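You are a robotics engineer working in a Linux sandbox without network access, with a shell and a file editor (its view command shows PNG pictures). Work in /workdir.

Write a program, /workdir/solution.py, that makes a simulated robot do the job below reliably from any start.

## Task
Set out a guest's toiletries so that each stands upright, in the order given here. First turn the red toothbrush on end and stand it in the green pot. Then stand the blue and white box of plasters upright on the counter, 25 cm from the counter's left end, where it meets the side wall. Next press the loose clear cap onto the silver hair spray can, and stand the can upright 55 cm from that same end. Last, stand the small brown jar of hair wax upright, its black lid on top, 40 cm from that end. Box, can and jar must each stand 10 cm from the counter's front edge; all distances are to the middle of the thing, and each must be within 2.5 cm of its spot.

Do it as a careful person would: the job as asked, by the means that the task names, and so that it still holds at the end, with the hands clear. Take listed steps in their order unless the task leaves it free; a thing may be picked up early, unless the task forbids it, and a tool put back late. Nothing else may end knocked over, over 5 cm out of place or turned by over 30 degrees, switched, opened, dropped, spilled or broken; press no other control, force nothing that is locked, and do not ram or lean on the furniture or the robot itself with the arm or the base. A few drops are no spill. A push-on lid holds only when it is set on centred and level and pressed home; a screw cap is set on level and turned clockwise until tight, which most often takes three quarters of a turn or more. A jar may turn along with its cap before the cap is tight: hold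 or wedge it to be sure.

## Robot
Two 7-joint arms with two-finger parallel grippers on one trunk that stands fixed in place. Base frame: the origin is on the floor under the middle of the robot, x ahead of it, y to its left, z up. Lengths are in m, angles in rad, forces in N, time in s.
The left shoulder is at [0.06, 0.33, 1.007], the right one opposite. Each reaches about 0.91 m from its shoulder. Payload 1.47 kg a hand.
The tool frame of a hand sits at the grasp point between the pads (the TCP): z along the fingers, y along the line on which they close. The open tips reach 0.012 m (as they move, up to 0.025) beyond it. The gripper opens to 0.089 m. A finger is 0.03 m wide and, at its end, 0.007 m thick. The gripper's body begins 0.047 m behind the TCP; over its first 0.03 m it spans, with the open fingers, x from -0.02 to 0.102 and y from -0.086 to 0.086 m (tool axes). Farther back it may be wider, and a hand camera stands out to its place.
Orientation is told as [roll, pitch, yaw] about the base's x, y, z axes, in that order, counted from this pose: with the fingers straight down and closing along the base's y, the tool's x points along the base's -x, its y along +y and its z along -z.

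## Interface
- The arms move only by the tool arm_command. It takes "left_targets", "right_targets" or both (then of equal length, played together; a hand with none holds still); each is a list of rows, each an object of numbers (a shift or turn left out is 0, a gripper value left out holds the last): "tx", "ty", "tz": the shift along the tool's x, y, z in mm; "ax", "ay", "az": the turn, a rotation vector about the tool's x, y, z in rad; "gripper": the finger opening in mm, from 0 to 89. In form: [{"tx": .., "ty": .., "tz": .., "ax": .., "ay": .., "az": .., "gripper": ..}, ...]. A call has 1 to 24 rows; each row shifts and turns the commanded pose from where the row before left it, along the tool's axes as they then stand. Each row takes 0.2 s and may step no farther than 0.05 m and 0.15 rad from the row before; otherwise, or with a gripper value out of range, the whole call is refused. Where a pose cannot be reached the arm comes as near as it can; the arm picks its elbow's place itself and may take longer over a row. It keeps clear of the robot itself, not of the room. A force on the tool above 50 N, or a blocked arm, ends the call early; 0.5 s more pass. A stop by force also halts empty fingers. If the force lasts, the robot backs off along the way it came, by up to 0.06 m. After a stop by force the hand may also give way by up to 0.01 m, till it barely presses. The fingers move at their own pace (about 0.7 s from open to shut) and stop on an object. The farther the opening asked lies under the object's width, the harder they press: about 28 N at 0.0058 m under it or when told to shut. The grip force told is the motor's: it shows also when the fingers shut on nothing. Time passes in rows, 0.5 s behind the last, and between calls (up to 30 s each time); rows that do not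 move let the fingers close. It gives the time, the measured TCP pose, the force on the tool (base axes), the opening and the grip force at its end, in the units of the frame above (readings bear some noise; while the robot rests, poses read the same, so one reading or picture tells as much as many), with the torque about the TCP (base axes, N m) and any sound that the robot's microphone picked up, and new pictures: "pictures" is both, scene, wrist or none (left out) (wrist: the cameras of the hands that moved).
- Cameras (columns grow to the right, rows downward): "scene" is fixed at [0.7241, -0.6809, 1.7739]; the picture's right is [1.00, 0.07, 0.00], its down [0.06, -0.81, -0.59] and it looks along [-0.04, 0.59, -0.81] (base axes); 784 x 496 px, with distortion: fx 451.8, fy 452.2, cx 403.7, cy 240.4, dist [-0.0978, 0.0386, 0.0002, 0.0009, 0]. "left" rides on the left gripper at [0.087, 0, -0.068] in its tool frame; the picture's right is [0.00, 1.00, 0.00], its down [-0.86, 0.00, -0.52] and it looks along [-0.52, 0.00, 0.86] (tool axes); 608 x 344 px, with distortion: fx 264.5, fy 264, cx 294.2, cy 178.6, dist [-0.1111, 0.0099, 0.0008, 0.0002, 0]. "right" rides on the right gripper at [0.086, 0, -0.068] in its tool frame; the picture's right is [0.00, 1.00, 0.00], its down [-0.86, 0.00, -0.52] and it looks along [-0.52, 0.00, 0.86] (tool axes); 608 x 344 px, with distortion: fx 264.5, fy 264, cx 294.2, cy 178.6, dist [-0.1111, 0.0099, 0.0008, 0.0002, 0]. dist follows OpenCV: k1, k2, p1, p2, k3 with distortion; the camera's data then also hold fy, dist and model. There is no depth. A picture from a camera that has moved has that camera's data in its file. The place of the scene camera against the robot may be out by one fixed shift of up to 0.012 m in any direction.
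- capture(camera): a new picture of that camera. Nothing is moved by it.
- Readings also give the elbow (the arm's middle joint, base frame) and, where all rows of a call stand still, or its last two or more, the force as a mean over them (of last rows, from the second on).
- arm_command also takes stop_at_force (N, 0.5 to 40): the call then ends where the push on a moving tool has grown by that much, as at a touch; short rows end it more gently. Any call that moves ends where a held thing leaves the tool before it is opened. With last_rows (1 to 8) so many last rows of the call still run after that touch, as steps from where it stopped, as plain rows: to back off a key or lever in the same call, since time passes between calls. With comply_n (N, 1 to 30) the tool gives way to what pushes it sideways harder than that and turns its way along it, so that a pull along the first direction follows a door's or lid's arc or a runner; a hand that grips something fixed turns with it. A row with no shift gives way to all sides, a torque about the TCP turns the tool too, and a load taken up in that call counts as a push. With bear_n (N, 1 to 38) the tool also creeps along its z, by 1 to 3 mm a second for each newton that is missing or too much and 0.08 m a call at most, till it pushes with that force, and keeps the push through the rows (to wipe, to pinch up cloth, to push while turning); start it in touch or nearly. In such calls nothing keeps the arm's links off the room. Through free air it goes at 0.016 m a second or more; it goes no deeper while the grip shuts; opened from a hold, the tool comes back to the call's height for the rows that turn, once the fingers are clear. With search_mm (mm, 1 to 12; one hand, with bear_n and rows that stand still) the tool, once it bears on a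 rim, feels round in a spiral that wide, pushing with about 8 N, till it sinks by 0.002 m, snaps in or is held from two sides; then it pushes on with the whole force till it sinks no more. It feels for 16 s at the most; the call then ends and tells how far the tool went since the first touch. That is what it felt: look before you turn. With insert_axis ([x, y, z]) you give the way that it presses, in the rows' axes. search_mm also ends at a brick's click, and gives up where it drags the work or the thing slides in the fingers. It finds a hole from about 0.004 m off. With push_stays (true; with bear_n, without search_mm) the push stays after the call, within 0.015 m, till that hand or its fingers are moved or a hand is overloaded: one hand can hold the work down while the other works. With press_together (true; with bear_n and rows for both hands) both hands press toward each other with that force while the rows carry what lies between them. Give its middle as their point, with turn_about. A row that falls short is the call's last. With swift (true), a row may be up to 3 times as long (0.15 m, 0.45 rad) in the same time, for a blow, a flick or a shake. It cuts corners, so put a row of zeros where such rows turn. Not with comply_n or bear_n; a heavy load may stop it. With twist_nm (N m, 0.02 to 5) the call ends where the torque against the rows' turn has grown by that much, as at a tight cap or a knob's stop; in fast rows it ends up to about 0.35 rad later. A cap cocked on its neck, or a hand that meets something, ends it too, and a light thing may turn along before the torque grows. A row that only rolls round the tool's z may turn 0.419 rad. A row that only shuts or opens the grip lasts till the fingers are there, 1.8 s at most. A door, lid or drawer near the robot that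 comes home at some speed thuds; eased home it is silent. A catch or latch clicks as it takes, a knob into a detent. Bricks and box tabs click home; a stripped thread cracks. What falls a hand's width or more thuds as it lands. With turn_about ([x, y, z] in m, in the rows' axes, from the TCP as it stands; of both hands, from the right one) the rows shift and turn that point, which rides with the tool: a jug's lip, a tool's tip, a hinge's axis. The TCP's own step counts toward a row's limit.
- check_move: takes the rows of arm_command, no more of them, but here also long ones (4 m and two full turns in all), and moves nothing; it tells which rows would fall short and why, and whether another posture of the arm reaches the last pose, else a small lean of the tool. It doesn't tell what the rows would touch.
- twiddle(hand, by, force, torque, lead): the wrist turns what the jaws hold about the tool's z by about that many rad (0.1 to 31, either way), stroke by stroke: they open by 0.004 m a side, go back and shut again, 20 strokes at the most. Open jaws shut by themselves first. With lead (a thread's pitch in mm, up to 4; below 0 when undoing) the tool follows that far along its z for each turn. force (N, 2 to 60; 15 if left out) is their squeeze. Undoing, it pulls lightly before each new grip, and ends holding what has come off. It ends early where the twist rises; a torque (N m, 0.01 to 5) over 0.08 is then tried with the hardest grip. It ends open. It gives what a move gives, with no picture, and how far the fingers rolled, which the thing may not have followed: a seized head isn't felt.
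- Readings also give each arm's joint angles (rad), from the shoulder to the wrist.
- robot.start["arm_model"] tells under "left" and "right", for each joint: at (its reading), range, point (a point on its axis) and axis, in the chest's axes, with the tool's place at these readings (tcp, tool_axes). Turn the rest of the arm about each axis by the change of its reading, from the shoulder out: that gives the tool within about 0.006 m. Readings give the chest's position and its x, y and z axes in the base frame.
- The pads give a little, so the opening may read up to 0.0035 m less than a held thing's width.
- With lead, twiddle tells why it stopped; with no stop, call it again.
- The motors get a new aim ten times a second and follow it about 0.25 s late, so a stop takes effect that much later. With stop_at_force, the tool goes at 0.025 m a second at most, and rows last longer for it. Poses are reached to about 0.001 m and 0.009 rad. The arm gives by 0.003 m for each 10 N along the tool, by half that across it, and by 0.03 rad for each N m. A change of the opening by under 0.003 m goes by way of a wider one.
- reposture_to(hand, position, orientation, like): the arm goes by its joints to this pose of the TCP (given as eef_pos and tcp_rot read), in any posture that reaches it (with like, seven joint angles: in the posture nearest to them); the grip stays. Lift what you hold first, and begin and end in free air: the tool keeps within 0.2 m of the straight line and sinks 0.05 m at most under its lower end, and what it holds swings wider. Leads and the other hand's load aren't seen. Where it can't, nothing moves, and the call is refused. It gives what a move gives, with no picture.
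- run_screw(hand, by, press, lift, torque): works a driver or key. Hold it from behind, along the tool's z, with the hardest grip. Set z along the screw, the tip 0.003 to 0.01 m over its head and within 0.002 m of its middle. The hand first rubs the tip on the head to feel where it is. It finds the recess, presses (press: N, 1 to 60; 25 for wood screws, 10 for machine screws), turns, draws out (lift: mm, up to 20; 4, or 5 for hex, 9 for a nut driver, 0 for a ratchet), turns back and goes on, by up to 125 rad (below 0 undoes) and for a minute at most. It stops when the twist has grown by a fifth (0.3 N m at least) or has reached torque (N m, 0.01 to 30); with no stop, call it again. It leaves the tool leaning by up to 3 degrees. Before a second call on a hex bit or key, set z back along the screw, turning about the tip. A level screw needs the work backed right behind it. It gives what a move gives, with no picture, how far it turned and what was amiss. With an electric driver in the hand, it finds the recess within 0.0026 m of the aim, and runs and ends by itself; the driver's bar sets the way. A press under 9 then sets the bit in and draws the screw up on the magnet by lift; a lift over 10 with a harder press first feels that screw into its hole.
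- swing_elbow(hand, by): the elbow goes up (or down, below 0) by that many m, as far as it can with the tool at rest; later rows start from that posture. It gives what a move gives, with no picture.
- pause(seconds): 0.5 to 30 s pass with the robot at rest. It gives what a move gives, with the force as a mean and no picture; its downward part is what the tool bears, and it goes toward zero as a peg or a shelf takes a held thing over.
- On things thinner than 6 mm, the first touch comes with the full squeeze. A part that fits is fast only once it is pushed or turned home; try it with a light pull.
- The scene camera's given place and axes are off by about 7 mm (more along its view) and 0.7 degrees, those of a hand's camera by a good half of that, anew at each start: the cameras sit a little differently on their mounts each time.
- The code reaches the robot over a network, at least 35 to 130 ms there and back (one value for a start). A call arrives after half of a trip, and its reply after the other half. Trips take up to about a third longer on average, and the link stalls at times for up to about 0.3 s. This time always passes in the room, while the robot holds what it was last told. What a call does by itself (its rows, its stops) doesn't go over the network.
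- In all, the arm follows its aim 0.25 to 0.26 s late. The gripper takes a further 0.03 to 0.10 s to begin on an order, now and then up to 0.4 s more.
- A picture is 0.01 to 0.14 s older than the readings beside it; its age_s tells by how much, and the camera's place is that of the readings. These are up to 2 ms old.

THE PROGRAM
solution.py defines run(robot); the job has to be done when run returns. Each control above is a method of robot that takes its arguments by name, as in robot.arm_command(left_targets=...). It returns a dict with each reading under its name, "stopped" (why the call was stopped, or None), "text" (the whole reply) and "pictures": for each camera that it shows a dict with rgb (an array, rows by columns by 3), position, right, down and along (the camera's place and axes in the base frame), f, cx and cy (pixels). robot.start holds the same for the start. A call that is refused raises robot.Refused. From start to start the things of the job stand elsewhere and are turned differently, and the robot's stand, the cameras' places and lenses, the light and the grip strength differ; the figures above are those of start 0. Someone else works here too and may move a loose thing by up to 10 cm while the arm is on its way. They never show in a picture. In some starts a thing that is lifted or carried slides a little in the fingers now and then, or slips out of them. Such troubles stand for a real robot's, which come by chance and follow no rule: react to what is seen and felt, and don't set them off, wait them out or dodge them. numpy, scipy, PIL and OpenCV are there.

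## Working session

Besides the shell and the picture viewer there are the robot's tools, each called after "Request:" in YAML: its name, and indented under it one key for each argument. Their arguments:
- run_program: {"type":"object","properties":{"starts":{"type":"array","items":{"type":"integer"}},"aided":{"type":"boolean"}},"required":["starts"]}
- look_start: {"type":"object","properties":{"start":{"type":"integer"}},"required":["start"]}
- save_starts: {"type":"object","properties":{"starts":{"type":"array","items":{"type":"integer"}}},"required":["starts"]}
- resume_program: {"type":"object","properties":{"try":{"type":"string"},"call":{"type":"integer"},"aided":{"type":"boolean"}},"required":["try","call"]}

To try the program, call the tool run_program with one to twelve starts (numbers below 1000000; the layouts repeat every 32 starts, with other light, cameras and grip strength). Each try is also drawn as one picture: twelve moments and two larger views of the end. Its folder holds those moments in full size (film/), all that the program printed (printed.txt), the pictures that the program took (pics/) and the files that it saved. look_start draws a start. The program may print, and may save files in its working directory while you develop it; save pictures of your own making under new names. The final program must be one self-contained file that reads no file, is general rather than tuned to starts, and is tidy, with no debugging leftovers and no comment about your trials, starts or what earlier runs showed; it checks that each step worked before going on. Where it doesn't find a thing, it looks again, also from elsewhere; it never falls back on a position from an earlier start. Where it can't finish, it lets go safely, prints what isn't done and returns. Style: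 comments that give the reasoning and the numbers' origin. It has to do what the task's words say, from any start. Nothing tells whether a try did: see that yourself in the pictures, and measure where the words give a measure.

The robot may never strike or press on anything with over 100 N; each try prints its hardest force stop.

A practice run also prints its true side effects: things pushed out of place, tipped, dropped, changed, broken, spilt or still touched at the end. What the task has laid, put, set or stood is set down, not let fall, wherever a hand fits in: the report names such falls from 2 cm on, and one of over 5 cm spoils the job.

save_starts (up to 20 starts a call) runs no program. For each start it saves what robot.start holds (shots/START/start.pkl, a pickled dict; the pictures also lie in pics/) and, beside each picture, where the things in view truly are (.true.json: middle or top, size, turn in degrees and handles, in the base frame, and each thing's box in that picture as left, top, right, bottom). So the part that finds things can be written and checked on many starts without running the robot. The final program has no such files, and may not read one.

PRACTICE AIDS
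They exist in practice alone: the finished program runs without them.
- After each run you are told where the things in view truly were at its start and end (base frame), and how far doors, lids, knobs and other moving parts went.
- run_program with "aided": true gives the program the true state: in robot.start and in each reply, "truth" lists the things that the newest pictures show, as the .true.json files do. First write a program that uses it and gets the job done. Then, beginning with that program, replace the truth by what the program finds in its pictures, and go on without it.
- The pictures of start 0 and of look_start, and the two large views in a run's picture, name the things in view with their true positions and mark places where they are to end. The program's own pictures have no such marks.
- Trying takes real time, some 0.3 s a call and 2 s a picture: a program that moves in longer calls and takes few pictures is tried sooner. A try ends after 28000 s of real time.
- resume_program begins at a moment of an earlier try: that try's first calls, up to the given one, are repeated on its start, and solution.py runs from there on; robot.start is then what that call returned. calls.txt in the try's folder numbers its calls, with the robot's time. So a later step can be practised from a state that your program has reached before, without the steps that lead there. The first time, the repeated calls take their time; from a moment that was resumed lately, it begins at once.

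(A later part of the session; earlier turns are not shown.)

```bash
cd /workdir/dev; cat parts/30_plan.py parts/40_view.py
```

```text
# ---------------------------------------------------------------------------
# Planning: many candidate routes are costed at once and the cheapest is taken
# ---------------------------------------------------------------------------

LEAST_CLEARANCE = 0.004     # twice what the calibrated cameras err by
EASY_CLEARANCE = 0.035      # more room than this earns nothing
LIFT = 0.015                # a thing rides this high over the counter, so a slip does little harm
HOVER = 0.03                # the tips wait this high over a thing for the last look
OVER_ALL = COUNTER_Z + 0.26  # with the TCP this high, the tips clear the capped can
HEADINGS = np.radians(np.arange(-180, 180, 15))


def carried_points(poses, balls):
    """Centres (3, ball, ...) of balls given in the tool frame, at any shape of poses."""
    axes = np.moveaxis(tool_axes(poses), (-1, -2), (0, 1)).astype(np.float32)
    points = np.swapaxes(np.tensordot(balls[:, :3].astype(np.float32), axes, 1), 0, 1)
    return points + np.moveaxis(poses[..., :3], -1, 0)[:, None].astype(np.float32)


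def least(distances, radii):
    """The least clearance of any ball, from the distances (ball, ...) of their centres."""
    return (distances - radii.astype(np.float32).reshape((-1,) + (1,) * (distances.ndim - 1))).min(0)


class Scene:
    """What a hand has to keep clear of. Its fingers may come close to the things in near.
    A plan for later is made with a reserve, so that it still works when its time comes."""

    def __init__(self, counter, things, other, near=(), reserve=False):
        self.counter, self.things, self.near = counter, list(things), near
        self.margin = 0.003 * reserve
        # The robot swings its elbow about once a joint nears its end, so 0.12 rad are kept in hand.
        self.joint_margin = 0.12 + 0.12 * reserve
        position, axes = other.measured()
        links, radii = other.arm.link_balls(other.arm.forward(other.joints[None])[0][0])
        self.other = (np.vstack([links, position - 0.06 * axes[:, 2], position - 0.17 * axes[:, 2]]),
                      np.r_[radii, 0.12, 0.08])

    def hand_clearance(self, poses, gap):
        balls = hand_balls(gap)
        points = carried_points(poses, balls)
        room = self.counter.room_distance(points)
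        # The fingers' height over the counter is set by the grasp itself.
        body = points[:, FINGER_BALLS:]
        close = self.counter.top_distance(body)
        for thing in self.things:
            if thing.name in self.near:
                close = np.minimum(close, thing.distance(body) + 0.01)
            else:
                room = np.minimum(room, thing.distance(points))
        return np.minimum(least(room, balls[:, 3]), least(close, balls[FINGER_BALLS:, 3])) - self.margin

    def load_clearance(self, poses, held):
        """The held thing's distance from other things, and its height over the counter."""
        balls = held.balls()
        points = carried_points(poses, balls)
        room = self.counter.room_distance(points)
        for thing in self.things:
            room = np.minimum(room, thing.distance(points))
        return least(room, balls[:, 3]) - self.margin, least(points[2], balls[:, 3]) - COUNTER_Z

    def arm_clearance(self, arm, joint_points):
        centres, radii = arm.link_balls(joint_points)
        points = np.moveaxis(centres, (-1, -2), (0, 1))
        room = np.minimum(self.counter.room_distance(points), self.counter.top_distance(points))
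        for thing in self.things:
            room = np.minimum(room, thing.distance(points))
        room = least(room, radii)
        # Toward the other arm, the hand counts as two more balls.
        points = np.concatenate([points, np.moveaxis(joint_points[..., 6:, :], (-1, -2), (0, 1))], 1)
        for centre, radius in zip(*self.other):
            apart = np.sqrt(sum((row - c) ** 2 for row, c in zip(points, centre))) - radius
            room = np.minimum(room, least(apart, np.r_[radii, 0.08, 0.08]))
        return room - 3 * self.margin


def tightness(clearance, begins_tight=True):
    """Cost of the clearances along paths. A path that begins too tight may not get tighter."""
    needed = np.minimum(LEAST_CLEARANCE, clearance[..., :1] - 0.002) if begins_tight else LEAST_CLEARANCE
    lack = np.clip(1 - clearance / EASY_CLEARANCE, 0, None) ** 2
    return np.where((clearance < needed).any(-1), np.inf, 3 * lack.max(-1) + 3 * lack.mean(-1))


def shape_cost(scene, routes, gap, held=None):
    """Cost of routes for the hand and its load alone: room, length and, if laden, height."""
    paths = subdivide(routes, 0.025, 0.25)
    legs = np.diff(routes, axis=1)
    cost = np.linalg.norm(legs[..., :3], axis=-1).sum(1) + 0.1 * np.abs(legs[..., 3:]).sum((1, 2))
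    cost += tightness(scene.hand_clearance(paths, gap))
    tips = paths[:, 1:, Z] - lowest_tip(paths[:, 1:, TILT], gap)
    cost[tips.min(1) < COUNTER_Z - 0.001] = np.inf
    if held is not None:
        room, height = scene.load_clearance(paths, held)
        from_edge, _ = scene.counter.measure(carried_points(paths, held.centre[None])[:, 0])
        too_low = height < np.minimum(0.006, np.minimum(height[:, :1], height[:, -1:]) - 0.002)
        cost += tightness(room) + 6 * height.mean(1) + 30 * np.clip(0.06 - from_edge, 0, None).mean(1)
        cost[too_low.any(1)] = np.inf
    return cost


def arm_cost(scene, arm, joints, routes):
    """Cost of routes for the arm: reach, joint limits and room. Also the postures at their ends."""
    postures, points, misses = arm.follow(joints, subdivide(routes, 0.04, 0.2))
    spare = np.minimum(postures - arm.limits[:, 0], arm.limits[:, 1] - postures)
    # The elbow is stretched out at 0.4, and close to that it gains hardly any reach.
    spare[..., 3] = np.minimum(spare[..., 3], 0.7 * (postures[..., 3] - 0.43))
    spare = spare.min(-1)
    jumps = np.abs(np.diff(postures, axis=1, prepend=postures[:, :1])).max((1, 2))
    cramped = np.clip(0.5 - spare, 0, None)
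    cost = tightness(scene.arm_clearance(arm, points)) + 2 * cramped[:, -1] + 2 * cramped.max(1) + jumps
    needed = np.minimum(scene.joint_margin, spare[:, :1] - 0.02)
    bad = (misses.max(1) > 0.004) | (jumps > 0.6) | (spare < needed).any(1)
    return np.where(bad, np.inf, cost), postures[:, -1]


def rank_routes(scene, hand, joints, routes, cost, gap, held=None, tails=None):
    """Feasible routes as (cost, index, end posture), cheapest first. The arm must also
    manage the tails, which are further waypoints where the load meets its support."""
    order = np.argsort(cost)
    order = order[np.isfinite(cost[order])]
    ranked = []
    for first in range(0, len(order), 200):
        batch = order[first:first + 200]
        total = cost[batch] + shape_cost(scene, routes[batch], gap, held)
        batch, total = batch[np.isfinite(total)], total[np.isfinite(total)]
        if len(batch):
            whole = routes[batch] if tails is None else np.concatenate([routes[batch], tails[batch]], 1)
            extra, ends = arm_cost(scene, hand.arm, joints, whole)
            ranked += [entry for entry in zip(total + extra, batch, ends) if np.isfinite(entry[0])]
        # Costs only add up, so candidates that are dear from the outset cannot win any more.
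        if ranked and (first >= 600 or cost[order[first:first + 201][-1]] > min(r[0] for r in ranked) - 1.0):
            break
    return sorted(ranked, key=lambda entry: entry[0])


def unwound(hand, joints, pose, goals):
    """The goals with their headings turned by whole turns to keep joint 7 within its range."""
    def bearing(p):
        return np.arctan2(p[..., Y] - hand.shoulder[1], p[..., X] - hand.shoulder[0])
    # Joint 7 reads about the heading counted from the arm's bearing; the arms are mirror images.
    now = joints[6] * (1 if hand.side == "left" else -1)
    now += wrap(pose[HEADING] - bearing(pose) - now)
    goals = goals.copy()
    goals[:, HEADING] = (pose[HEADING] + wrap(goals[:, HEADING] - bearing(goals)) - now
                         + bearing(goals) - bearing(pose))
    return goals


def arches(pose, goals, heights):
    """Routes from a pose to each goal that rise to a height, cross over and sink.
    Returns them with the index of each one's goal."""
    routes, index = [], []
    for height in heights:
        rise, cross = np.tile(pose, (len(goals), 1)), goals.copy()
        rise[:, Z] = np.maximum(pose[Z], height)
        cross[:, Z] = np.maximum(goals[:, Z], height)
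        routes.append(np.stack([np.tile(pose, (len(goals), 1)), rise, cross, goals], 1))
        index.append(np.arange(len(goals)))
    return np.concatenate(routes), np.concatenate(index)


def detours(pose, goals, count=800):
    """Routes by way of two scattered poses, for an arm that cannot rise straight from where it is."""
    scatter = np.random.default_rng(0)
    index = scatter.integers(len(goals), size=count)
    first, second = scatter.uniform(-1, 1, (2, count, 6)) * [0.09, 0.09, 0.06, 0.5, 0.5, 0]
    first = raised(pose + first * scatter.uniform(0.3, 1, (count, 1)), 0.04)
    second += first + scatter.uniform(0.2, 0.8, (count, 1)) * (goals[index] - first)
    cross = goals[index]
    second[:, Z], cross[:, Z] = np.maximum([second[:, Z], cross[:, Z]], OVER_ALL)
    return np.stack([np.tile(pose, (count, 1)), first, second, cross, goals[index]], 1), index


def plan_travel(scene, hand, goals, cost, gap, tails=None):
    """Ways for an empty hand to any of the goals: (cost, goal's index, route, end posture).
    It goes over everything if it can, since things may be moved while it is on its way."""
    wound = unwound(hand, hand.joints, hand.pose, goals)
    for routes, index in (arches(hand.pose, wound, [OVER_ALL, OVER_ALL + 0.06]),
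                          arches(hand.pose, wound, [COUNTER_Z, COUNTER_Z + 0.16]),
                          detours(hand.pose, wound)):
        ends = None if tails is None else (tails + (wound - goals)[:, None])[index]
        ranked = rank_routes(scene, hand, hand.joints, routes, cost[index], gap, tails=ends)
        if ranked:
            return [(total, index[i], routes[i], end) for total, i, end in ranked]
    return []


def withdrawn(poses, held):
    """Where the open hand goes from a thing that it has set down: straight up, or back along
    the fingers if the thing stands far above them."""
    axes = tool_axes(poses)
    tall = apply(axes, held.centre)[..., Z] + held.half[2] * np.abs(apply(axes, held.up)[..., Z]) > 0.04
    away = np.where(tall[..., None], -0.07 * axes[..., 2], 0.06 * UP)
    return poses + np.concatenate([away, 0 * away], -1)


def plan_carry(scene, hand, joints, pose, held, gap, ends, cost, rise, near=()):
    """The best way to carry a held thing to rise above any of the end poses, or None.
    Returns (cost, route, end pose). On the way down the fingers may come close to near."""
    ends = unwound(hand, joints, pose, ends)
    descent = subdivide(np.stack([raised(ends, rise), ends, withdrawn(ends, held)], 1), 0.02, 1)
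    scene.near, kept = near, scene.near
    cost = cost + tightness(scene.hand_clearance(descent, min(gap + 0.025, OPEN)), begins_tight=False)
    scene.near = kept
    cost += tightness(scene.load_clearance(raised(ends, rise)[:, None], held)[0], begins_tight=False)
    best = np.argsort(cost)[:24]
    best = best[np.isfinite(cost[best])]
    if not len(best):
        return None
    ends, cost = ends[best], cost[best]
    goals = raised(ends, rise)
    lifted = raised(pose, max(0.0, LIFT - scene.load_clearance(pose, held)[1]))
    routes, index = [], []
    way = goals[:, :2] - pose[:2]
    sideways = unit(way) @ [[0, 1], [-1, 0]]
    # The middle waypoint lies part of the way along, perhaps to one side; the thing gets
    # there at the height of the lift or higher, and with none or all of its turning done.
    for along, aside, extra in product((0.0, 0.5), (0, -0.06, 0.06, -0.13, 0.13), (0, 0.04, 0.08, 0.13, 0.23)):
        for climb_first, turned in ((True, 0.5), (False, 0.0), (False, 1.0)):
            if climb_first and not extra or along == 0 and aside == 0 and not climb_first and not turned:
                continue
            first = np.tile(raised(lifted, extra * climb_first), (len(goals), 1))
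            middle = lifted + turned * (goals - lifted)
            middle[:, :2] = pose[:2] + along * way + aside * sideways
            middle[:, Z] = lifted[Z] + extra
            last = goals.copy()
            last[:, Z] = np.maximum(goals[:, Z], middle[:, Z])
            routes.append(np.stack([np.tile(pose, (len(goals), 1)), first, middle, last, goals], 1))
            index.append(np.c_[np.arange(len(goals)), np.full(len(goals), 6 * abs(aside) + 6 * extra)])
    routes, (index, detour) = np.concatenate(routes), np.concatenate(index).T
    index = index.astype(int)
    tails = np.stack([ends, withdrawn(ends, held)], 1)[index]
    ranked = rank_routes(scene, hand, joints, routes, cost[index] + detour, gap, held, tails)
    if not ranked:
        return None
    total, i, _ = ranked[0]
    return total, routes[i], ends[index[i]]


def holding_poses(held, places, floor=COUNTER_Z, lean=0.0):
    """Poses, for each place and heading, that hold a thing with its lowest point at the floor's
    height and its middle over the place: upright, or after a further tilt by lean."""
    # At tilt t the vertical is (sin t, 0, -cos t) in the tool frame.
    poses = np.zeros((len(HEADINGS), 6))
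    poses[:, HEADING] = HEADINGS
    poses[:, TILT] = wrap(np.arctan2(held.up[0], -held.up[2]) + lean)
    axes = tool_axes(poses)
    poses[:, :3] = (floor + held.moved(0, axes[0]).depth()) * UP - axes @ held.centre
    return (poses + np.pad(np.atleast_2d(places), ((0, 0), (0, 4)))[:, None]).reshape(-1, 6)


@dataclass
class Grasp:
    pose: np.ndarray
    width: float      # of the thing between the pads
    held: Thing       # the thing in the tool frame once the fingers are shut
    cost: float

    @property
    def opening(self):
        """15 mm of play on each side, but less for the thin brush: the hand is slimmer then."""
        return min(self.width + min(0.03, 1.7 * self.width), OPEN)


def grasps_of(thing):
    """Ways to take hold of a thing, standing or lying."""
    found = []

    def add(point, heading, tilt, width, cost, roll=0.0, gripped=thing):
        pose = np.r_[point, heading, tilt, roll]
        # The tips stay 2 mm off the counter.
        pose[Z] = max(pose[Z], COUNTER_Z + 0.002 + lowest_tip(tilt, width))
        found.append(Grasp(pose, width, gripped.seen_from(pose[:3], tool_axes(pose)), cost))

    top = thing.centre + thing.depth() * UP
    if abs(thing.up[2]) < 0.7:
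        # Lying: the fingers lean toward its foot, so they still point down once it stands.
        along = np.arctan2(thing.up[1], thing.up[0])
        width = 2 * thing.half[0 if abs(thing.axes[2, 0]) < 0.7 else 1]
        # The brush is held by the neck, which stays above the pot's rim.
        offset = {"brush": 0.038, "box": 0.02, "can": 0.0, "capped": 0.0}.get(thing.name, 0.005)
        # To keep off a neighbour, the hand can shift along the thing or roll round it.
        for lean, shift, roll in product(np.radians(np.arange(0, 51, 10)), (0, -0.01, 0.01),
                                         (0,) if thing.name == "box" else (0, -0.15, 0.15)):
            point, cost = thing.centre + (offset + shift) * thing.up, 60 * abs(shift) + 6 * abs(roll)
            for heading, tilt in ((along, -lean), (along + np.pi, lean)):
                back = -tool_axes([0, 0, 0, heading, tilt, roll])[:, 2]
                if thing.name == "brush":
                    # Only the tips get hold of it, and the more firmly the flatter they meet the counter.
                    add(point + 0.017 * back, heading, tilt, 0.009, cost + 6 * lean + 20 * abs(roll), roll)
                else:
                    add(point + 0.005 * back, heading, tilt, width, cost + 2 * (lean - 0.6) ** 2, roll)
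    elif thing.name == "box":
        # Across its thickness. Beside the wall the hand can shift along the box, lean along it,
        # or roll, which tips the box over its lower edge a little as the fingers shut.
        level = thing.axes[:, 0] * [1, 1, 0]
        for flip, tilt, shift, roll in product((0, np.pi), np.radians(np.arange(-40, 41, 10)),
                                               (0, -0.011, 0.011, -0.022, 0.022), np.radians([0, -9, 9])):
            heading = np.arctan2(level[1], level[0]) + flip
            lean = turn(2, heading) @ turn(0, roll) @ turn(2, -heading)
            hinge = np.r_[thing.centre[:2], COUNTER_Z] - np.sign(roll) * thing.half[1] * turn(2, heading)[:, 1]
            tipped = thing.moved(hinge - lean @ hinge, lean)
            point = hinge + lean @ (top - 0.010 * UP + shift * unit(level) - hinge)
            add(point, heading, tilt, 2 * thing.half[1],
                1.2 * abs(tilt) + 30 * abs(shift) + 8 * abs(roll), roll, tipped)
    else:
        # Round things from any side; the bare can only by its body, well under the button.
        under_top = {"can": 0.085, "jar": 0.012}.get(thing.name, 0.014)
        tilts = [60, 75, 90] if thing.name == "can" else [0, 12, 24, 36, 48]
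        for heading, tilt in product(HEADINGS, np.radians(tilts)):
            add(top - under_top * UP, heading, tilt, 2 * thing.half[0], 1.5 * tilt)
    return found


# ---------------------------------------------------------------------------
# Pictures: edges and colours, and each camera's true place on its hand
# ---------------------------------------------------------------------------

CANVAS = (760, 420)     # holds a hand camera's picture once its distortion is taken out
EDGE_FLOOR = 10.0       # an edge counts half where its slope, squared, is so many times the grain's


def blurred(image, sigma):
    return cv2.GaussianBlur(image, (0, 0), sigma)


def edge_field(level, tints):
    """Per pixel, the direction of the edge there as (cos, sin) of twice its normal's angle.
    The length is near 1 on the ridge of any edge well above the grain, faint or strong, so
    the clear cap counts as much as the black lid. Soft shadows are filtered out."""
    # Tints are grainier than the level of brightness and get more blur.
    sharp = np.dstack([blurred(level, 1.0) - blurred(level, 3.5), blurred(tints, 1.6) - blurred(tints, 6.0)])
    gx, gy = cv2.Sobel(sharp, -1, 1, 0), cv2.Sobel(sharp, -1, 0, 1)
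    grain = np.median(np.hypot(gx[90:-130:3, 150:-150:3], gy[90:-130:3, 150:-150:3]), axis=(0, 1)) + 1e-4
    gx, gy = gx / grain, gy / grain
    xx, yy, xy = (blurred(cv2.transform(product_, np.ones((1, 3))), 0.7) for product_ in (gx * gx, gy * gy, gx * gy))
    return np.dstack([xx - yy, 2 * xy]) / (cv2.dilate(xx + yy, np.ones((9, 9))) + EDGE_FLOOR)[..., None]


def sample(image, pixels):
    """Values of an image at pixels (..., 2), interpolated; zero outside."""
    flat = np.clip(pixels, -9, 9999).astype(np.float32).reshape(-1, 2)
    rows = np.zeros((len(flat) // 1024 + 1, 1024, 2), np.float32)     # remap takes only so many columns
    rows.reshape(-1, 2)[:len(flat)] = flat
    values = cv2.remap(image, rows, None, cv2.INTER_LINEAR)
    return values.reshape((-1,) + image.shape[2:])[:len(flat)].reshape(pixels.shape[:-1] + image.shape[2:])


def edge_support(field, begin, end):
    """How well the field's edges run along short pieces of line given in pixels (1 at best)."""
    dx, dy = np.moveaxis(end - begin, -1, 0)
    values = sample(field, (begin + end) / 2)
    return (values[..., 0] * (dy * dy - dx * dx) - values[..., 1] * 2 * dx * dy) / (dx * dx + dy * dy + 1e-9)


def climb(score, start, steps, rounds):
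    """Maximise a score of many parameter sets at once, by a pattern search that halves its steps."""
    pattern = np.array(list(product((0, -1, 1), repeat=len(steps)))) * steps
    best = np.array(start, float)
    for _ in range(rounds):
        for _ in range(6):
            choice = np.argmax(score(best + pattern))
            best = best + pattern[choice]
            if choice == 0:
                break
        pattern = pattern / 2
    return best


class View:
    """A hand camera's picture, undistorted, with the camera's place and the hand's."""

    def __init__(self, picture, tool, gap, mount=None):
        self.tool, self.gap, self.focal = tool, gap, float(picture["f"])
        self.position, self.axes = picture["position"], np.array([picture[k] for k in ("right", "down", "along")]).T
        if mount is not None:
            self.position, self.axes = self.remounted(mount)
        lens = np.array([[picture["f"], 0, picture["cx"]], [0, picture["fy"], picture["cy"]], [0, 0, 1]])
        ideal = np.array([[self.focal, 0, CANVAS[0] / 2], [0, self.focal, CANVAS[1] / 2], [0, 0, 1]])
        u, v = cv2.initUndistortRectifyMap(lens, np.array(picture["dist"]), None, ideal, CANVAS, cv2.CV_32FC1)
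        height, width = picture["rgb"].shape[:2]
        inside = (u > 2) & (u < width - 3) & (v > 2) & (v < height - 3)
        rgb = cv2.remap(picture["rgb"].astype(np.float32), u, v, cv2.INTER_CUBIC, borderMode=cv2.BORDER_REFLECT)
        # The counter is the largest pale surface in view: its colour is taken as grey of level 1.
        pixels = rgb[inside][::7]
        pale = pixels[pixels.sum(1) > np.percentile(pixels.sum(1), 45)]
        self.rgb = np.maximum(rgb, 0) / np.median(pale, axis=0)
        red, green, blue = np.moveaxis(self.rgb, -1, 0)
        self.level = (red + green + blue) / 3
        tints = np.dstack([red - green, (red + green) / 2 - blue])
        self.edges = edge_field(self.level, tints) * inside[..., None]
        level = blurred(self.level, 1.0)[..., None]
        self.colours = np.dstack([level, blurred(tints, 1.0) / (level + 0.05)])
        self.shown = inside.astype(np.float32)
        for side in (-1, 1):
            # Each finger hides a block, and its knuckle a wider one behind it.
            for thickness, front, back in ((0.010, 0.001, 0.045), (0.024, 0.042, 0.060)):
                corners = lattice((-0.016, 0.016), side * (gap / 2 + np.array([0, thickness])),
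                                  tip_reach(gap) - np.array([front, back]))
                hull = cv2.convexHull(self.project(tool[0] + corners @ tool[1].T).astype(np.int32))
                cv2.fillConvexPoly(self.shown, hull, 0)
        self.shown = cv2.erode(self.shown, np.ones((5, 5)))
        self.made = {}

    def hide(self, centres, radii):
        """Leave out what these balls cover."""
        depths = (centres - self.position) @ self.axes[:, 2]
        for pixel, radius, depth in zip(self.project(centres), radii, depths):
            if depth > 0.05:
                cv2.circle(self.shown, tuple(pixel.astype(int).tolist()), int(radius / depth * self.focal), 0, -1)

    def field(self, blur):
        if blur not in self.made:
            self.made[blur] = blurred(self.edges, blur)
        return self.made[blur]

    def colour(self, name):
        """Per pixel: whether it shows the colour, and whether it shows the room at all."""
        if name not in self.made:
            hits = np.any([cv2.inRange(self.colours, *span) for span in COLOURS[name]], axis=0).astype(np.float32)
            if name == "blue":
                hits = cv2.dilate(hits, np.ones((7, 7)))     # much of the blue is thin print
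            self.made[name] = np.dstack([hits * self.shown, self.shown])
        return self.made[name]

    def remounted(self, mounts):
        """The camera's position and axes for mounts (..., 4): its place in the tool frame and
        a turn about the line of sight to the TCP."""
        position, axes = self.tool
        spin = Rotation.from_rotvec(mounts[..., 3:] * unit(position - self.position)).as_matrix()
        return position + mounts[..., :3] @ axes.T, spin @ self.axes

    def pixels(self, local):
        """Pixels of points (..., 3) in the camera's frame; those behind it land outside the picture."""
        return local[..., :2] / np.maximum(local[..., 2:], 1e-4) * self.focal + np.float32(CANVAS) / 2

    def project(self, points):
        return self.pixels((points - self.position) @ self.axes)


def calibrated(view):
    """The camera's mount, from the outline of the open fingers against a pale ground.
    The given place is off by some 4 mm, which is too much for setting on the cap."""
    inner, pieces = view.gap / 2, []
    # The outline's straight edges in the tool frame, measured in the hand cameras' pictures:
    # the finger's back in two steps, its end, the pad's end and the pad's far edge.
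    for begin, end in (((0.016, inner + 0.0070, 0.010), (0.016, inner + 0.0070, -0.005)),
                       ((0.016, inner + 0.0081, -0.010), (0.016, inner + 0.0081, -0.026)),
                       ((0.016, inner + 0.002, 0.0091), (0.016, inner + 0.006, 0.0091)),
                       ((0.013, inner, 0.0097), (-0.010, inner, 0.0097)),
                       ((-0.0135, inner, 0.008), (-0.0135, inner, -0.015))):
        for side in (-1, 1):
            pieces.append(np.linspace(begin, end, 9) * [1, side, 1])
    points = view.tool[0] + np.concatenate(pieces) @ view.tool[1].T
    # Only edges with a black side count.
    field = view.edges * (cv2.erode(view.level, np.ones((7, 7))) < 0.3)[..., None]

    def score(mounts, field):
        positions, axes = view.remounted(mounts)
        pixels = view.pixels((points - positions[:, None]) @ axes).reshape(len(mounts), len(pieces), -1, 2)
        return edge_support(field, pixels[:, :, :-1], pixels[:, :, 1:]).mean((1, 2))

    given = (view.position - view.tool[0]) @ view.tool[1]
    mounts = lattice(*(x + np.arange(-0.0135, 0.014, 0.0015) for x in given), [0.0])
    mount = mounts[np.argmax(score(mounts, blurred(field, 2.0)))]
    field = blurred(field, 1.0)
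    mount = climb(lambda mounts: score(mounts, field), mount, [0.001, 0.001, 0.001, 0.008], 5)
    return mount, score(mount[None], field)[0]
```

```bash
cd /workdir/dev; cat parts/41_shapes.py
```

```text
# ---------------------------------------------------------------------------
# Finding things: their outlines and colours are tried at many places in the pictures
# ---------------------------------------------------------------------------

GRID = 0.009        # spacing of the places tried: about five pixels from a hand's height
SWING = 0.22        # spacing of the turns tried
# Scores of a fit. A thing in plain view gets 0.25 to 0.5; a false fit seldom gets over 0.2.
SURE, LIKELY, GONE = 0.27, 0.19, 0.10


def outline(name, profile, sides=20, clear=False):
    """The edges of a thing that is round (or, with 4 sides, the box), from its profile of
    (height over its foot, radius). Each row holds an edge piece's two ends, the normals of
    the two faces that meet there, and whether it shows when none, one or both face the camera."""
    angles = (np.arange(sides) + 0.5) * 2 * np.pi / sides
    section = np.c_[np.cos(angles), np.sin(angles)]
    if sides == 4:
        section = np.sign(section) * HALF[name][:2]
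    rings = np.array([np.c_[section * radius, np.full(sides, z - HALF[name][2])] for z, radius in profile])
    ahead = np.roll(rings, -1, 1)
    normals = unit(np.cross(ahead[1:] - rings[:-1], rings[1:] - ahead[:-1]))
    middles = (rings[1:] + rings[:-1] + ahead[1:] + ahead[:-1]) / 4
    rows = []
    for i, k in product(range(len(profile) - 1), range(sides)):
        joins = [(rings[i + 1, k], (i, k - 1))] + ([(ahead[i, k], (i - 1, k))] if i else [])
        for end, other in joins:
            bend = normals[i, k] @ normals[other]
            bulges = normals[i, k] @ (middles[other] - middles[i, k]) < -1e-9
            sharp = bend < 0.8
            shows = (sharp and clear, bulges, sharp)
            ends = np.linspace(rings[i, k], end, int(np.linalg.norm(end - rings[i, k]) / 0.013) + 2)
            if any(shows):
                rows += [(a, b, normals[i, k], normals[other], shows) for a, b in zip(ends[:-1], ends[1:])]
    return np.array(rows, np.float32)


# The profiles were measured in the hand cameras' pictures. The can's dome ends in a collar and the button.
OUTLINES = {
    "pot": outline("pot", [(0, 0), (0, 0.036), (0.0995, 0.039), (0.0995, 0.035), (0.09, 0.035)]),
    "box": outline("box", [(0, 0), (0, 0.97), (0.1045, 0.97), (0.1045, 0)], sides=4),
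    "jar": outline("jar", [(0, 0), (0.001, 0.026), (0.056, 0.026), (0.056, 0.0278), (0.0715, 0.0278), (0.0715, 0)]),
    "cap": outline("cap", [(0, 0), (0, 0.0256), (0.0593, 0.025), (0.0593, 0)], clear=True),
    "can": outline("can", [(0, 0), (0, 0.023), (0.165, 0.023), (0.175, 0.020), (0.184, 0.0135), (0.189, 0.0135),
                           (0.189, 0.0076), (0.2035, 0.0076), (0.2035, 0)]),
    "capped": outline("capped", [(0, 0), (0, 0.023), (0.151, 0.023), (0.151, 0.0256), (0.2103, 0.025), (0.2103, 0)]),
    # Of the brush only the head's half, as that tells which way round it lies.
    "brush": outline("brush", [(0.075, 0.0067), (0.115, 0.0036), (0.148, 0.003), (0.16, 0.006), (0.188, 0.006)], sides=12),
    "handle": outline("handle", [(0.027, 0.0068), (0.055, 0.0076), (0.075, 0.0067), (0.093, 0.0052)], sides=12),
}

# Colours as ranges of level, redness and yellowness, with the counter as (1, 0, 0).
COLOURS = {
    "red": [((0.1, 0.40, 0.1), (1.2, 2.0, 1.0))],
    # The pot's inside is too dark to look green.
    "green": [((0.05, -0.25, -0.07), (1.2, -0.045, 0.08)), ((0.04, -0.25, 0.03), (0.28, 0.03, 0.2))],
    "blue": [((0.2, -0.8, -1.5), (1.4, 0.0, -0.13))],
    "black": [((0.05, -0.02, -0.03), (0.6, 0.12, 0.10))],
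    "silver": [((0.35, -0.045, -0.05), (1.15, 0.025, 0.05))],
    "white": [((0.7, -0.05, -0.07), (3.0, 0.03, 0.09))],
    "clear": [((0.4, -0.025, 0.025), (1.7, 0.035, 0.11))],
}


def patch(name, colour, share, heights, radius):
    """Points within a thing, spread over some heights, of which a share should show in a colour."""
    along = np.interp(np.linspace(0, len(heights) - 1, 12), range(len(heights)), heights) - HALF[name][2]
    around = np.arange(12) * 2.4       # the golden angle spreads them evenly
    points = np.c_[np.cos(around), np.sin(around), along] * [radius, min(radius, 0.6 * HALF[name][1]), 1]
    return colour, share, points.astype(np.float32)


# The box has a blue field at the foot of its front and blue print on its top.
PATCHES = {
    "pot": [patch("pot", "green", 0.7, (0.01, 0.09), 0.028)],
    "box": [patch("box", "blue", 0.2, (0.005, 0.03, 0.104, 0.104), 0.022), patch("box", "white", 0.2, (0.02, 0.1), 0.03)],
    "jar": [patch("jar", "black", 0.8, (0.062, 0.07), 0.02)],
    "cap": [patch("cap", "clear", 0.75, (0.01, 0.055), 0.018)],
    "can": [patch("can", "silver", 0.7, (0.02, 0.16), 0.014), patch("can", "white", 0.5, (0.196, 0.203), 0.004)],
    "capped": [patch("capped", "silver", 0.6, (0.01, 0.11), 0.014), patch("capped", "clear", 0.25, (0.17, 0.21), 0.02)],
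    "brush": [patch("brush", "red", 0.95, (0.03, 0.091), 0.001), patch("brush", "white", 0.5, (0.1, 0.14), 0.001)],
    "handle": [patch("handle", "red", 0.95, (0.029, 0.091), 0.001)],
}


def in_camera(view, centres, axes):
    return ((centres - view.position) @ view.axes).astype(np.float32), (view.axes.T @ axes).astype(np.float32)


def visible_edges(view, edges, centres, axes):
    """For a thing at many places: the place of each edge piece that shows, and its ends in pixels."""
    centres, axes = in_camera(view, centres, axes)
    eye = -(centres[:, None] @ axes)[:, 0]
    facing = sum((eye @ edges[:, k].T > (edges[:, 0] * edges[:, k]).sum(1)).astype(np.int8) for k in (2, 3))
    place, piece = np.nonzero(edges[np.arange(len(edges)), 4, facing])
    ends = view.pixels(edges[piece, :2] @ transposed(axes[place]) + centres[place, None])
    return place, ends[:, 0], ends[:, 1]


def edge_score(views, name, centres, axes, blur):
    """The share of the outline that the pictures bear out, and the share of it in view."""
    support, seen, whole = np.zeros((3, len(centres)))
    for view in views:
        place, begin, end = visible_edges(view, OUTLINES[name], centres, axes)
        # Pieces seen end on have no direction and count less.
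        weight = np.minimum(np.hypot(*(end - begin).T) / 5, 1)
        shown = weight * sample(view.shown, (begin + end) / 2)
        support += np.bincount(place, shown * edge_support(view.field(blur), begin, end), len(centres))
        seen += np.bincount(place, shown, len(centres))
        whole += np.bincount(place, weight, len(centres)) / len(views)
    # A scrap of outline proves little, so what is out of view counts half against it.
    return support / (np.maximum(seen, (seen + whole) / 2) + 1e-6), seen / (whole + 1e-6)


def colour_score(views, name, centres, axes):
    """1 where all of a thing's patches show their colours, down to 0. Its first patch has to be
    in view; any other that is not gives a half."""
    score = np.ones(len(centres))
    local = [in_camera(view, centres, axes) for view in views]
    for k, (colour, share, points) in enumerate(PATCHES[name]):
        hits, seen = sum(sample(view.colour(colour), view.pixels(points @ transposed(turned) + shifted[:, None])).sum(1)
                         for view, (shifted, turned) in zip(views, local)).T
        score *= np.minimum((hits / share + 0.5) / (seen + 1) if k else (hits / share + 0.2) / np.maximum(seen, 4), 1)
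    return score


def search(views, name, placed, trials, steps):
    """The best fit of a thing and its score. placed turns parameters into centres and axes;
    the trials are parameters on a lattice with the given steps."""
    def edges(trials, blur):
        return edge_score(views, name, *placed(trials), blur)[0]

    def colours(trials):
        return np.concatenate([colour_score(views, name, *placed(trials[k:k + 20000]))
                               for k in range(0, len(trials), 20000)])

    def fine(trials):
        return edges(trials, 0.6) * colours(trials)

    # Colour is cheap and thins the field; blurred edges thin it further.
    colour = colours(trials)
    kept = np.argsort(-colour)[:int(np.clip((colour > 0.6 * colour.max()).sum(), 50, 6000))]
    trials = trials[kept[np.argsort(-edges(trials[kept], 3.0) * colour[kept])[:60]]]
    trials = (trials[:, None] + lattice(*np.outer(steps, [-1 / 3, 0, 1 / 3]))).reshape(-1, len(steps))
    rough = edges(trials, 1.5) * colours(trials)
    fits = []
    for _ in range(3):
        start = trials[np.argmax(rough)]
        rough[np.all(np.abs(trials - start) <= steps, axis=1)] = -1
        fit = climb(fine, start, np.divide(steps, 8), 3)[None]
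        fits.append((fine(fit)[0], fit))
    score, fit = max(fits, key=lambda entry: entry[0])
    centres, axes = placed(fit)
    return Thing(name, centres[0], axes[0]), score


def fit_on_counter(views, thing, places, swing=np.pi):
    """Fit a thing, resting as it does, at one of the places and turned by up to swing either way."""
    def placed(trials):
        centres = np.c_[trials[:, :2], np.full(len(trials), thing.centre[2])]
        return centres, turn(2, trials[:, 2:].sum(1)) @ thing.axes

    if abs(thing.up[2]) > 0.9:
        if thing.name != "box":
            return search(views, thing.name, placed, places, [GRID, GRID])
        swing = min(swing, np.pi / 2)     # half a turn leaves its outline as it was
    yaws = np.arange(-round(swing / SWING), round(swing / SWING) + 1) * SWING
    trials = np.c_[np.repeat(places, len(yaws), 0), np.tile(yaws, len(places))]
    return search(views, thing.name, placed, trials, [GRID, GRID, SWING])


def fit_in_hand(views, held, tool):
    """The held cap or brush as the pictures show it, in the tool frame. Between the pads it is
    most apt to slide along its own axis; the thin brush may also be knocked askew."""
    def placed(trials):
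        """From the slide along its axis, the slide across it and the turn about the closing line."""
        spin = turn(1, trials[:, 2])
        centres = apply(spin, held.centre + trials[:, :2] @ [held.up, np.cross(held.up, [0, 1, 0])])
        return tool[0] + centres @ tool[1].T, tool[1] @ spin @ held.axes

    name = "handle" if held.name == "brush" else held.name
    centres, axes = placed(lattice(np.arange(-44, 45) * 0.0005, [0], [0]))
    scores = edge_score(views, name, centres, axes, 0.6)[0]
    if held.name == "brush":    # the cap's colour tells nothing, as the fingers show through it
        scores *= colour_score(views, name, centres, axes)
    best = Thing(name, centres[np.argmax(scores)], axes[0]) if scores.max() > GONE else held.moved(*tool)
    if held.name == "brush":
        slides = np.arange(-5, 6) * 0.005
        askew, score = search(views, name, placed, lattice(slides, slides, np.arange(-14, 15) * 0.1), [0.005, 0.005, 0.1])
        # A camera's error alone can favour a sideways shift by half.
        if score > max(1.6 * scores.max(), SURE):
            best = askew
    return replace(best.seen_from(*tool), name=held.name)


def fit_in_pot(views, pot):
    """Fit the brush in the pot, by where its foot stands and where it passes the rim."""
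    def placed(trials):
        up = unit(np.c_[trials[:, 2:] - trials[:, :2], np.full(len(trials), 2 * HALF["pot"][2] - POT_FLOOR)])
        across = unit(np.cross(up, [1.0, 0, 0]))
        feet = np.c_[pot.centre[:2] + trials[:, :2], np.full(len(trials), COUNTER_Z + POT_FLOOR)]
        return feet + HALF["brush"][2] * up, np.stack([across, np.cross(up, across), up], -1)

    trials = lattice(*[np.arange(-2, 3) * 0.013] * 2, *[np.arange(-5, 6) * 0.0065] * 2)
    inside = np.maximum(np.hypot(*trials[:, :2].T), np.hypot(*trials[:, 2:].T)) < 0.034
    brush, score = search(views, "brush", placed, trials[inside], [0.013, 0.013, 0.0065, 0.0065])
    return brush, 2 * score     # the pot hides half of it


def outline_is_there(view, thing):
    """Whether the outline alone fits within 4 mm of its place; colours fail where a thing is cut off."""
    centres = thing.centre + lattice(*np.outer([0.002, 0.002], range(-2, 3)), [0])
    return edge_score([view], thing.name, centres, np.tile(thing.axes, (len(centres), 1, 1)), 0.6)[0].max() > 0.13


def exposure(view, thing, others):
    """The share of a thing that is in the picture and not behind others."""
    points = thing.balls()[:, :3]
    rays = points.T[..., None] + (view.position - points).T[..., None] * np.linspace(0.04, 1, 25)
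    free = np.ones(len(points), bool)
    for other in others:
        free &= other.distance(rays).min(-1) > 0
    return np.mean(free * sample(view.shown, view.project(points)))


def find_counter(views):
    """The front edge and the foot of the side wall are the lines at the counter's height that
    all the pictures agree on, the one across the robot's front and the other square to it."""
    def support(starts, directions, lengths, blur):
        points = starts[:, None] + directions[:, None] * lengths[:, None]
        points = np.dstack([points, np.full(points.shape[:2], COUNTER_Z)])
        total, seen = 0, 0
        for view in views:
            pixels = view.project(points)
            shown = sample(view.shown, (pixels[:, 1:] + pixels[:, :-1]) / 2)
            total += (shown * edge_support(view.field(blur), pixels[:, :-1], pixels[:, 1:])).sum(1)
            seen += shown.sum(1)
        return total / (seen + len(lengths))

    def front(trials, blur=1.0):
        return support(trials[:, :1] * [1, 0], turn(2, trials[:, 1])[:, :2, 1], np.linspace(-0.3, 0.4, 60), blur)

    trials = lattice(np.arange(0.2, 0.6, 0.003), np.arange(-0.15, 0.151, 0.01))
    ahead, yaw = climb(front, trials[np.argmax(front(trials, 2.0))], [0.001, 0.004], 3)
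    inward, leftward = turn(2, yaw)[:2, :2].T
    corners = [ahead, 0] + np.arange(0.25, 0.8, 0.001)[:, None] * leftward
    # The foremost 0.27 m of the top are bare of the sink, the cloth and other straight things.
    wall = support(corners, inward[None], np.linspace(0.01, 0.27, 30), 1.5)
    # The joints of the wall's tiles run the same way, but the front edge does not end at them.
    before, beyond = (support(corners, leftward[None], np.linspace(0, reach, 20), 1.5) for reach in (-0.15, 0.15))
    wall *= np.clip((before - beyond) / 0.12, 0, 1)
    return Counter(corners[np.argmax(wall)], yaw), min(front(np.array([[ahead, yaw]]))[0], wall.max())
```

```bash
cd /workdir/dev; cat parts/50_world.py
```

```text
# ---------------------------------------------------------------------------
# What is where: kept up to date from the hands' cameras
# ---------------------------------------------------------------------------

MOVED_BY = 0.12     # someone may move a thing by 10 cm


class Trouble(Exception):
    """Something did not go as planned; the step is begun anew from what is seen now."""


class Stuck(Exception):
    """The job cannot be finished."""


def aimed(eyes, target):
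    """Poses that put a hand's camera at each of the eyes and aim it at the target. The camera
    rides at [0.087, 0, -0.068] in the tool frame and looks back past the fingers by 0.54 rad."""
    x, y, z = (eyes - target).T
    poses = np.c_[eyes, np.arctan2(y, x), 0.54 - np.arctan2(np.hypot(x, y), z), 0 * z]
    poses[:, :3] -= apply(tool_axes(poses), [0.087, 0, -0.068])
    return poses


class World:
    def __init__(self, robot):
        self.robot = robot
        readings = dict(robot.start)
        self.hands = [Hand(robot, side, readings) for side in ("left", "right")]
        self.counter = None
        self.things = {}        # all that rests on the counter, and the brush in the pot
        self.slant = {}         # from how far off and how flatly each was measured
        self.missing = set()    # not where they were last seen
        self.faint = set()      # once taken for gone though they had not moved
        self.surveyed = False   # from then on, a missing thing may have fallen any way up

    @property
    def potted(self):
        return "brush" in self.things and "brush" not in self.missing and self.things["brush"].up[2] > 0.5

    def other(self, hand):
        return self.hands[1 - self.hands.index(hand)]

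    def scene(self, hand, without=(), **options):
        things = [thing for name, thing in self.things.items() if name not in without]
        return Scene(self.counter, things, self.other(hand), **options)

    def view(self, hand, picture=None):
        picture = picture or self.robot.capture(camera=hand.side)["pictures"][hand.side]
        if hand.mount is None and hand.gap > OPEN - 0.002:
            mount, score = calibrated(View(picture, hand.measured(), hand.gap))
            hand.mount = mount if score > 0.3 else None     # the whole outline gets about 0.5
        view = View(picture, hand.measured(), hand.gap, hand.mount)
        view.hide(*self.other(hand).balls())
        return view

    def travel(self, hand, goals, cost):
        """Take an empty hand to one of the goals. False if it has no way to any."""
        # That manoeuvre may dip by 0.05 m.
        if hand.joints[5] < 0 and hand.pose[Z] > OVER_ALL + 0.05:
            hand.unbend()
        ways = plan_travel(self.scene(hand), hand, goals, cost, hand.gap)
        return bool(ways) and hand.move(ways[0][2][1:]) is None

    def overhead(self, hand, y, from_edge=0.14):
        """Bring a hand's camera straight over the counter, about there, 0.45 m up."""
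        shifts = lattice([0, -0.05, -0.1], [0, -0.06, 0.06], [0, 0.05], [0, -0.4, 0.4], [0], [0])
        goals = shifts + [self.counter.corner[0] + from_edge - 0.04, y, COUNTER_Z + 0.345, 0, 0.5, 0]
        return self.travel(hand, goals, np.abs(shifts) @ [20, 20, 20, 2, 0, 0])

    def stand_by(self, hand):
        """Take a hand out of the other's way, to where it watches the other's half of the counter."""
        left = hand.side == "left"
        eyes = lattice([0.32, 0.26, 0.2], [0.38, 0.32] if left else [-0.52, -0.58], [1.23, 1.29])
        goals = aimed(eyes, np.r_[self.counter.place(0.13, 0.8 if left else 0.42), COUNTER_Z])
        if np.linalg.norm(goals[:, :3] - hand.pose[:3], axis=1).min() > 0.01:
            self.travel(hand, goals, 5 * np.linalg.norm(eyes - eyes[0], axis=1))

    def watch(self, hand, name):
        """Bring a free hand's camera to where it sees a thing past the other arm and the other things."""
        target = self.things[name].centre
        bearing, height, distance = lattice(HEADINGS, (0.5, 0.7, 0.9, 1.1), (0.45, 0.55, 0.38)).T
        rays = distance[:, None] * (turn(2, bearing) @ turn(1, -height))[:, :, 0]
        points = target + rays[:, None] * np.linspace(0.2, 1, 15)[:, None]
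        centres, radii = self.other(hand).balls()
        room = (np.linalg.norm(points[..., None, :] - centres, axis=-1) - radii).min((1, 2))
        for thing in self.things.values():
            if thing.name != name:
                room = np.minimum(room, thing.distance(points.T).min(0))
        # From the other hand's side it also sees best how that one's load has slid.
        cost = 2 * np.abs(np.cos(bearing - self.other(hand).pose[HEADING]))
        cost += 20 * np.abs(distance - 0.47) + 200 * np.clip(0.05 - room, 0, None)
        self.travel(hand, aimed(target + rays, target), cost)

    def free_places(self, name, places):
        """Those of the places that are on the counter and not within another thing."""
        from_edge, from_wall = self.counter.measure(places.T)
        free = (from_edge > 0) & (from_wall > 0.01)
        for other in self.things.values():
            if other.name not in (name, "brush") and other.name not in self.missing:
                free &= other.distance(np.c_[places, np.full(len(places), COUNTER_Z + 0.02)].T) > 0.003
        return places[free]

    def note(self, thing, views):
        """Take over a measured place, unless a better look has told the same more exactly."""
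        name, old = thing.name, self.things.get(thing.name)
        # An error in a line of sight tells the more, the longer and the flatter that line is.
        rays = np.array([view.position - thing.centre for view in views])
        slant = np.min((rays ** 2).sum(1) / np.maximum(rays[:, Z], 0.05))
        self.missing.discard(name)
        moved = old is None or np.linalg.norm(thing.centre - old.centre) > 0.004 + 0.025 * slant
        if moved or slant < max(0.3, 1.1 * self.slant.get(name, np.inf)):
            self.things[name], self.slant[name] = thing, slant
            if name == "pot" and self.potted:
                self.things["brush"] = self.things["brush"].moved(thing.centre - old.centre, np.eye(3))

    def shows(self, view, name):
        """The share of a thing that the view should show. The can shows through the clear cap."""
        thing = self.things[name]
        loads = [hand.held.moved(*hand.measured()) for hand in self.hands if hand.held]
        others = [other for other in [*self.things.values(), *loads]
                  if other.name != name and (name, other.name) != ("can", "cap")]
        return exposure(view, thing, others) * (np.linalg.norm(thing.centre - view.position) < 0.7)

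    def track(self, view, expected=None):
        """Check each thing that the view should show, and the expected one if it shows part of it.
        Returns the names of those that are borne out."""
        seen = set()
        for name, thing in list(self.things.items()):
            shown = self.shows(view, name)
            if name == "brush" and thing.up[2] > 0.5 or shown < (0.3 if name == expected else 0.75):
                continue
            distance = np.linalg.norm(thing.centre - view.position)
            fit, score = fit_on_counter([view], thing, thing.centre[None, :2], 0)
            if score < SURE or name == expected:
                reach = np.arange(-round(MOVED_BY / GRID), round(MOVED_BY / GRID) + 1) * GRID
                places = self.free_places(name, thing.centre[:2] + lattice(reach, reach))
                rival, better = fit_on_counter([view], thing, places)
                if better > max(LIKELY + 0.03, score + 0.07):
                    fit, score = rival, better
            if score > LIKELY:
                self.note(fit, [view])
                seen.add(name)
            elif name in self.faint:
                seen |= {name} if score > GONE else set()
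            elif score < GONE and shown > 0.75 and 0.2 < distance < 0.5 and not outline_is_there(view, thing):
                self.missing.add(name)
        return seen

    def look(self, hand, expected=None):
        """Look with both cameras and return the views, the working hand's first. If neither
        bears out the expected thing, the other hand goes where it has a better view."""
        other = self.other(hand)
        own, second = self.view(hand), self.view(other)
        seen = self.track(second) | self.track(own, expected)
        if expected and expected not in seen:
            self.watch(other, expected)
            second = self.view(other)
            if expected not in self.track(second, expected):
                self.missing.add(expected)
        return own, second

    def search_counter(self, views, name):
        """The best fit of a thing anywhere on the counter's front part, in the ways it may rest."""
        lying = resting(name, turn(1, np.pi / 2))
        ways = [(lying if name == "brush" else resting(name, np.eye(3)), 1.0)]
        places = self.counter.place(*lattice(np.arange(0, 0.42, GRID), np.arange(0.01, 1.2, GRID)).T)
        if self.surveyed and name not in ("brush", "pot"):
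            # The outlines of these are much alike, so the likelier ones get the benefit of a doubt.
            ways += [(lying, 0.9)]
            ways += [(resting(name, turn(0, np.pi / 2)), 0.9)] if name == "box" else []
            ways += [(resting(name, turn(1, np.pi)), 0.75)] if name == "jar" else []
        places = self.free_places(name, places)
        # So does a place near the last known one, over a chance likeness among the things at the back.
        far = np.zeros(len(places), bool)
        if name in self.things:
            far = np.linalg.norm(places - self.things[name].centre[:2], axis=1) > 0.2
        fits = [(*fit_on_counter(views, thing, some), weight * doubt) for thing, weight in ways
                for some, doubt in ((places[~far], 1.0), (places[far], 0.75)) if len(some)]
        if self.surveyed and name == "brush":
            fits.append((*fit_in_pot(views, self.things["pot"]), 1.0))
        return max(((thing, score * weight) for thing, score, weight in fits), key=lambda fit: fit[1])

    def join_cap(self, views):
        """If the can fits better with the cap on than without, the two are one thing from now on."""
        can = self.things["can"]
        (_, bare), (capped, score) = (fit_on_counter(views, resting(name, can.axes), can.centre[None, :2], 0)
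                                      for name in ("can", "capped"))
        if score < max(bare, LIKELY):
            return False
        del self.things["can"], self.things["cap"]
        self.missing -= {"can", "cap"}
        self.note(capped, views)
        return True

    def find(self, views, names):
        """Search the views for these things. Returns whether none is missing any more."""
        for name in names:
            if name == "cap" and self.surveyed and self.join_cap(views):
                continue
            thing, score = self.search_counter(views, name)
            self.missing.add(name)
            if score > LIKELY:
                self.slant.pop(name, None)
                self.note(thing, views)
        return not self.missing

    def find_missing(self):
        """Look from one place after another, nearest first, until nothing is missing."""
        if not self.missing:
            return
        lost = [self.things[name] for name in self.missing if name in self.things]
        middle = np.mean([thing.centre[Y] for thing in lost]) if lost else 0.0
        measured = [thing for thing in lost if thing.name in self.slant]
        if "capped" in self.missing:
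            # A fall may have knocked the cap off.
            capped = self.things.pop("capped")
            self.things.update(can=replace(capped, name="can"), cap=replace(capped, name="cap"))
            self.missing ^= {"capped", "can", "cap"}
        views = []
        for aside, from_edge in ((0.1, 0.14), (-0.1, 0.14), (0, 0.26), (0, 0.04), (0.3, 0.2), (-0.3, 0.2)):
            y = min(middle + aside, self.counter.corner[1] - 0.2)
            hand = self.hands[0 if y > -0.12 else 1]
            if abs(self.other(hand).pose[Y] - y) < 0.35:
                self.stand_by(self.other(hand))
            if self.overhead(hand, y, from_edge):
                views.append(self.view(hand))
                if len(views) > 1 and self.find(views[-2:], sorted(self.missing)):
                    self.faint |= {old.name for old in measured if old.name in self.things
                                   and np.linalg.norm(self.things[old.name].centre - old.centre) < 0.008}
                    return
        raise Stuck("cannot find the " + " and the ".join(sorted(self.missing)))

    def survey(self):
        """Find the counter and the things, from where the hands start and from three more places."""
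        views = [self.view(hand, self.robot.start["pictures"][hand.side]) for hand in self.hands]
        self.counter, _ = find_counter(views)
        left, right = self.hands
        for hand, y in ((right, -0.34), (left, 0.04), (left, 0.26)):
            if self.overhead(hand, y):
                views.append(self.view(hand))
        self.counter, score = find_counter(views)
        if score < GONE:
            raise Stuck("cannot find the counter's front edge and the side wall")
        self.find(views, ["pot", "jar", "box", "can", "cap", "brush"])
        self.find_missing()
        self.surveyed = True
```

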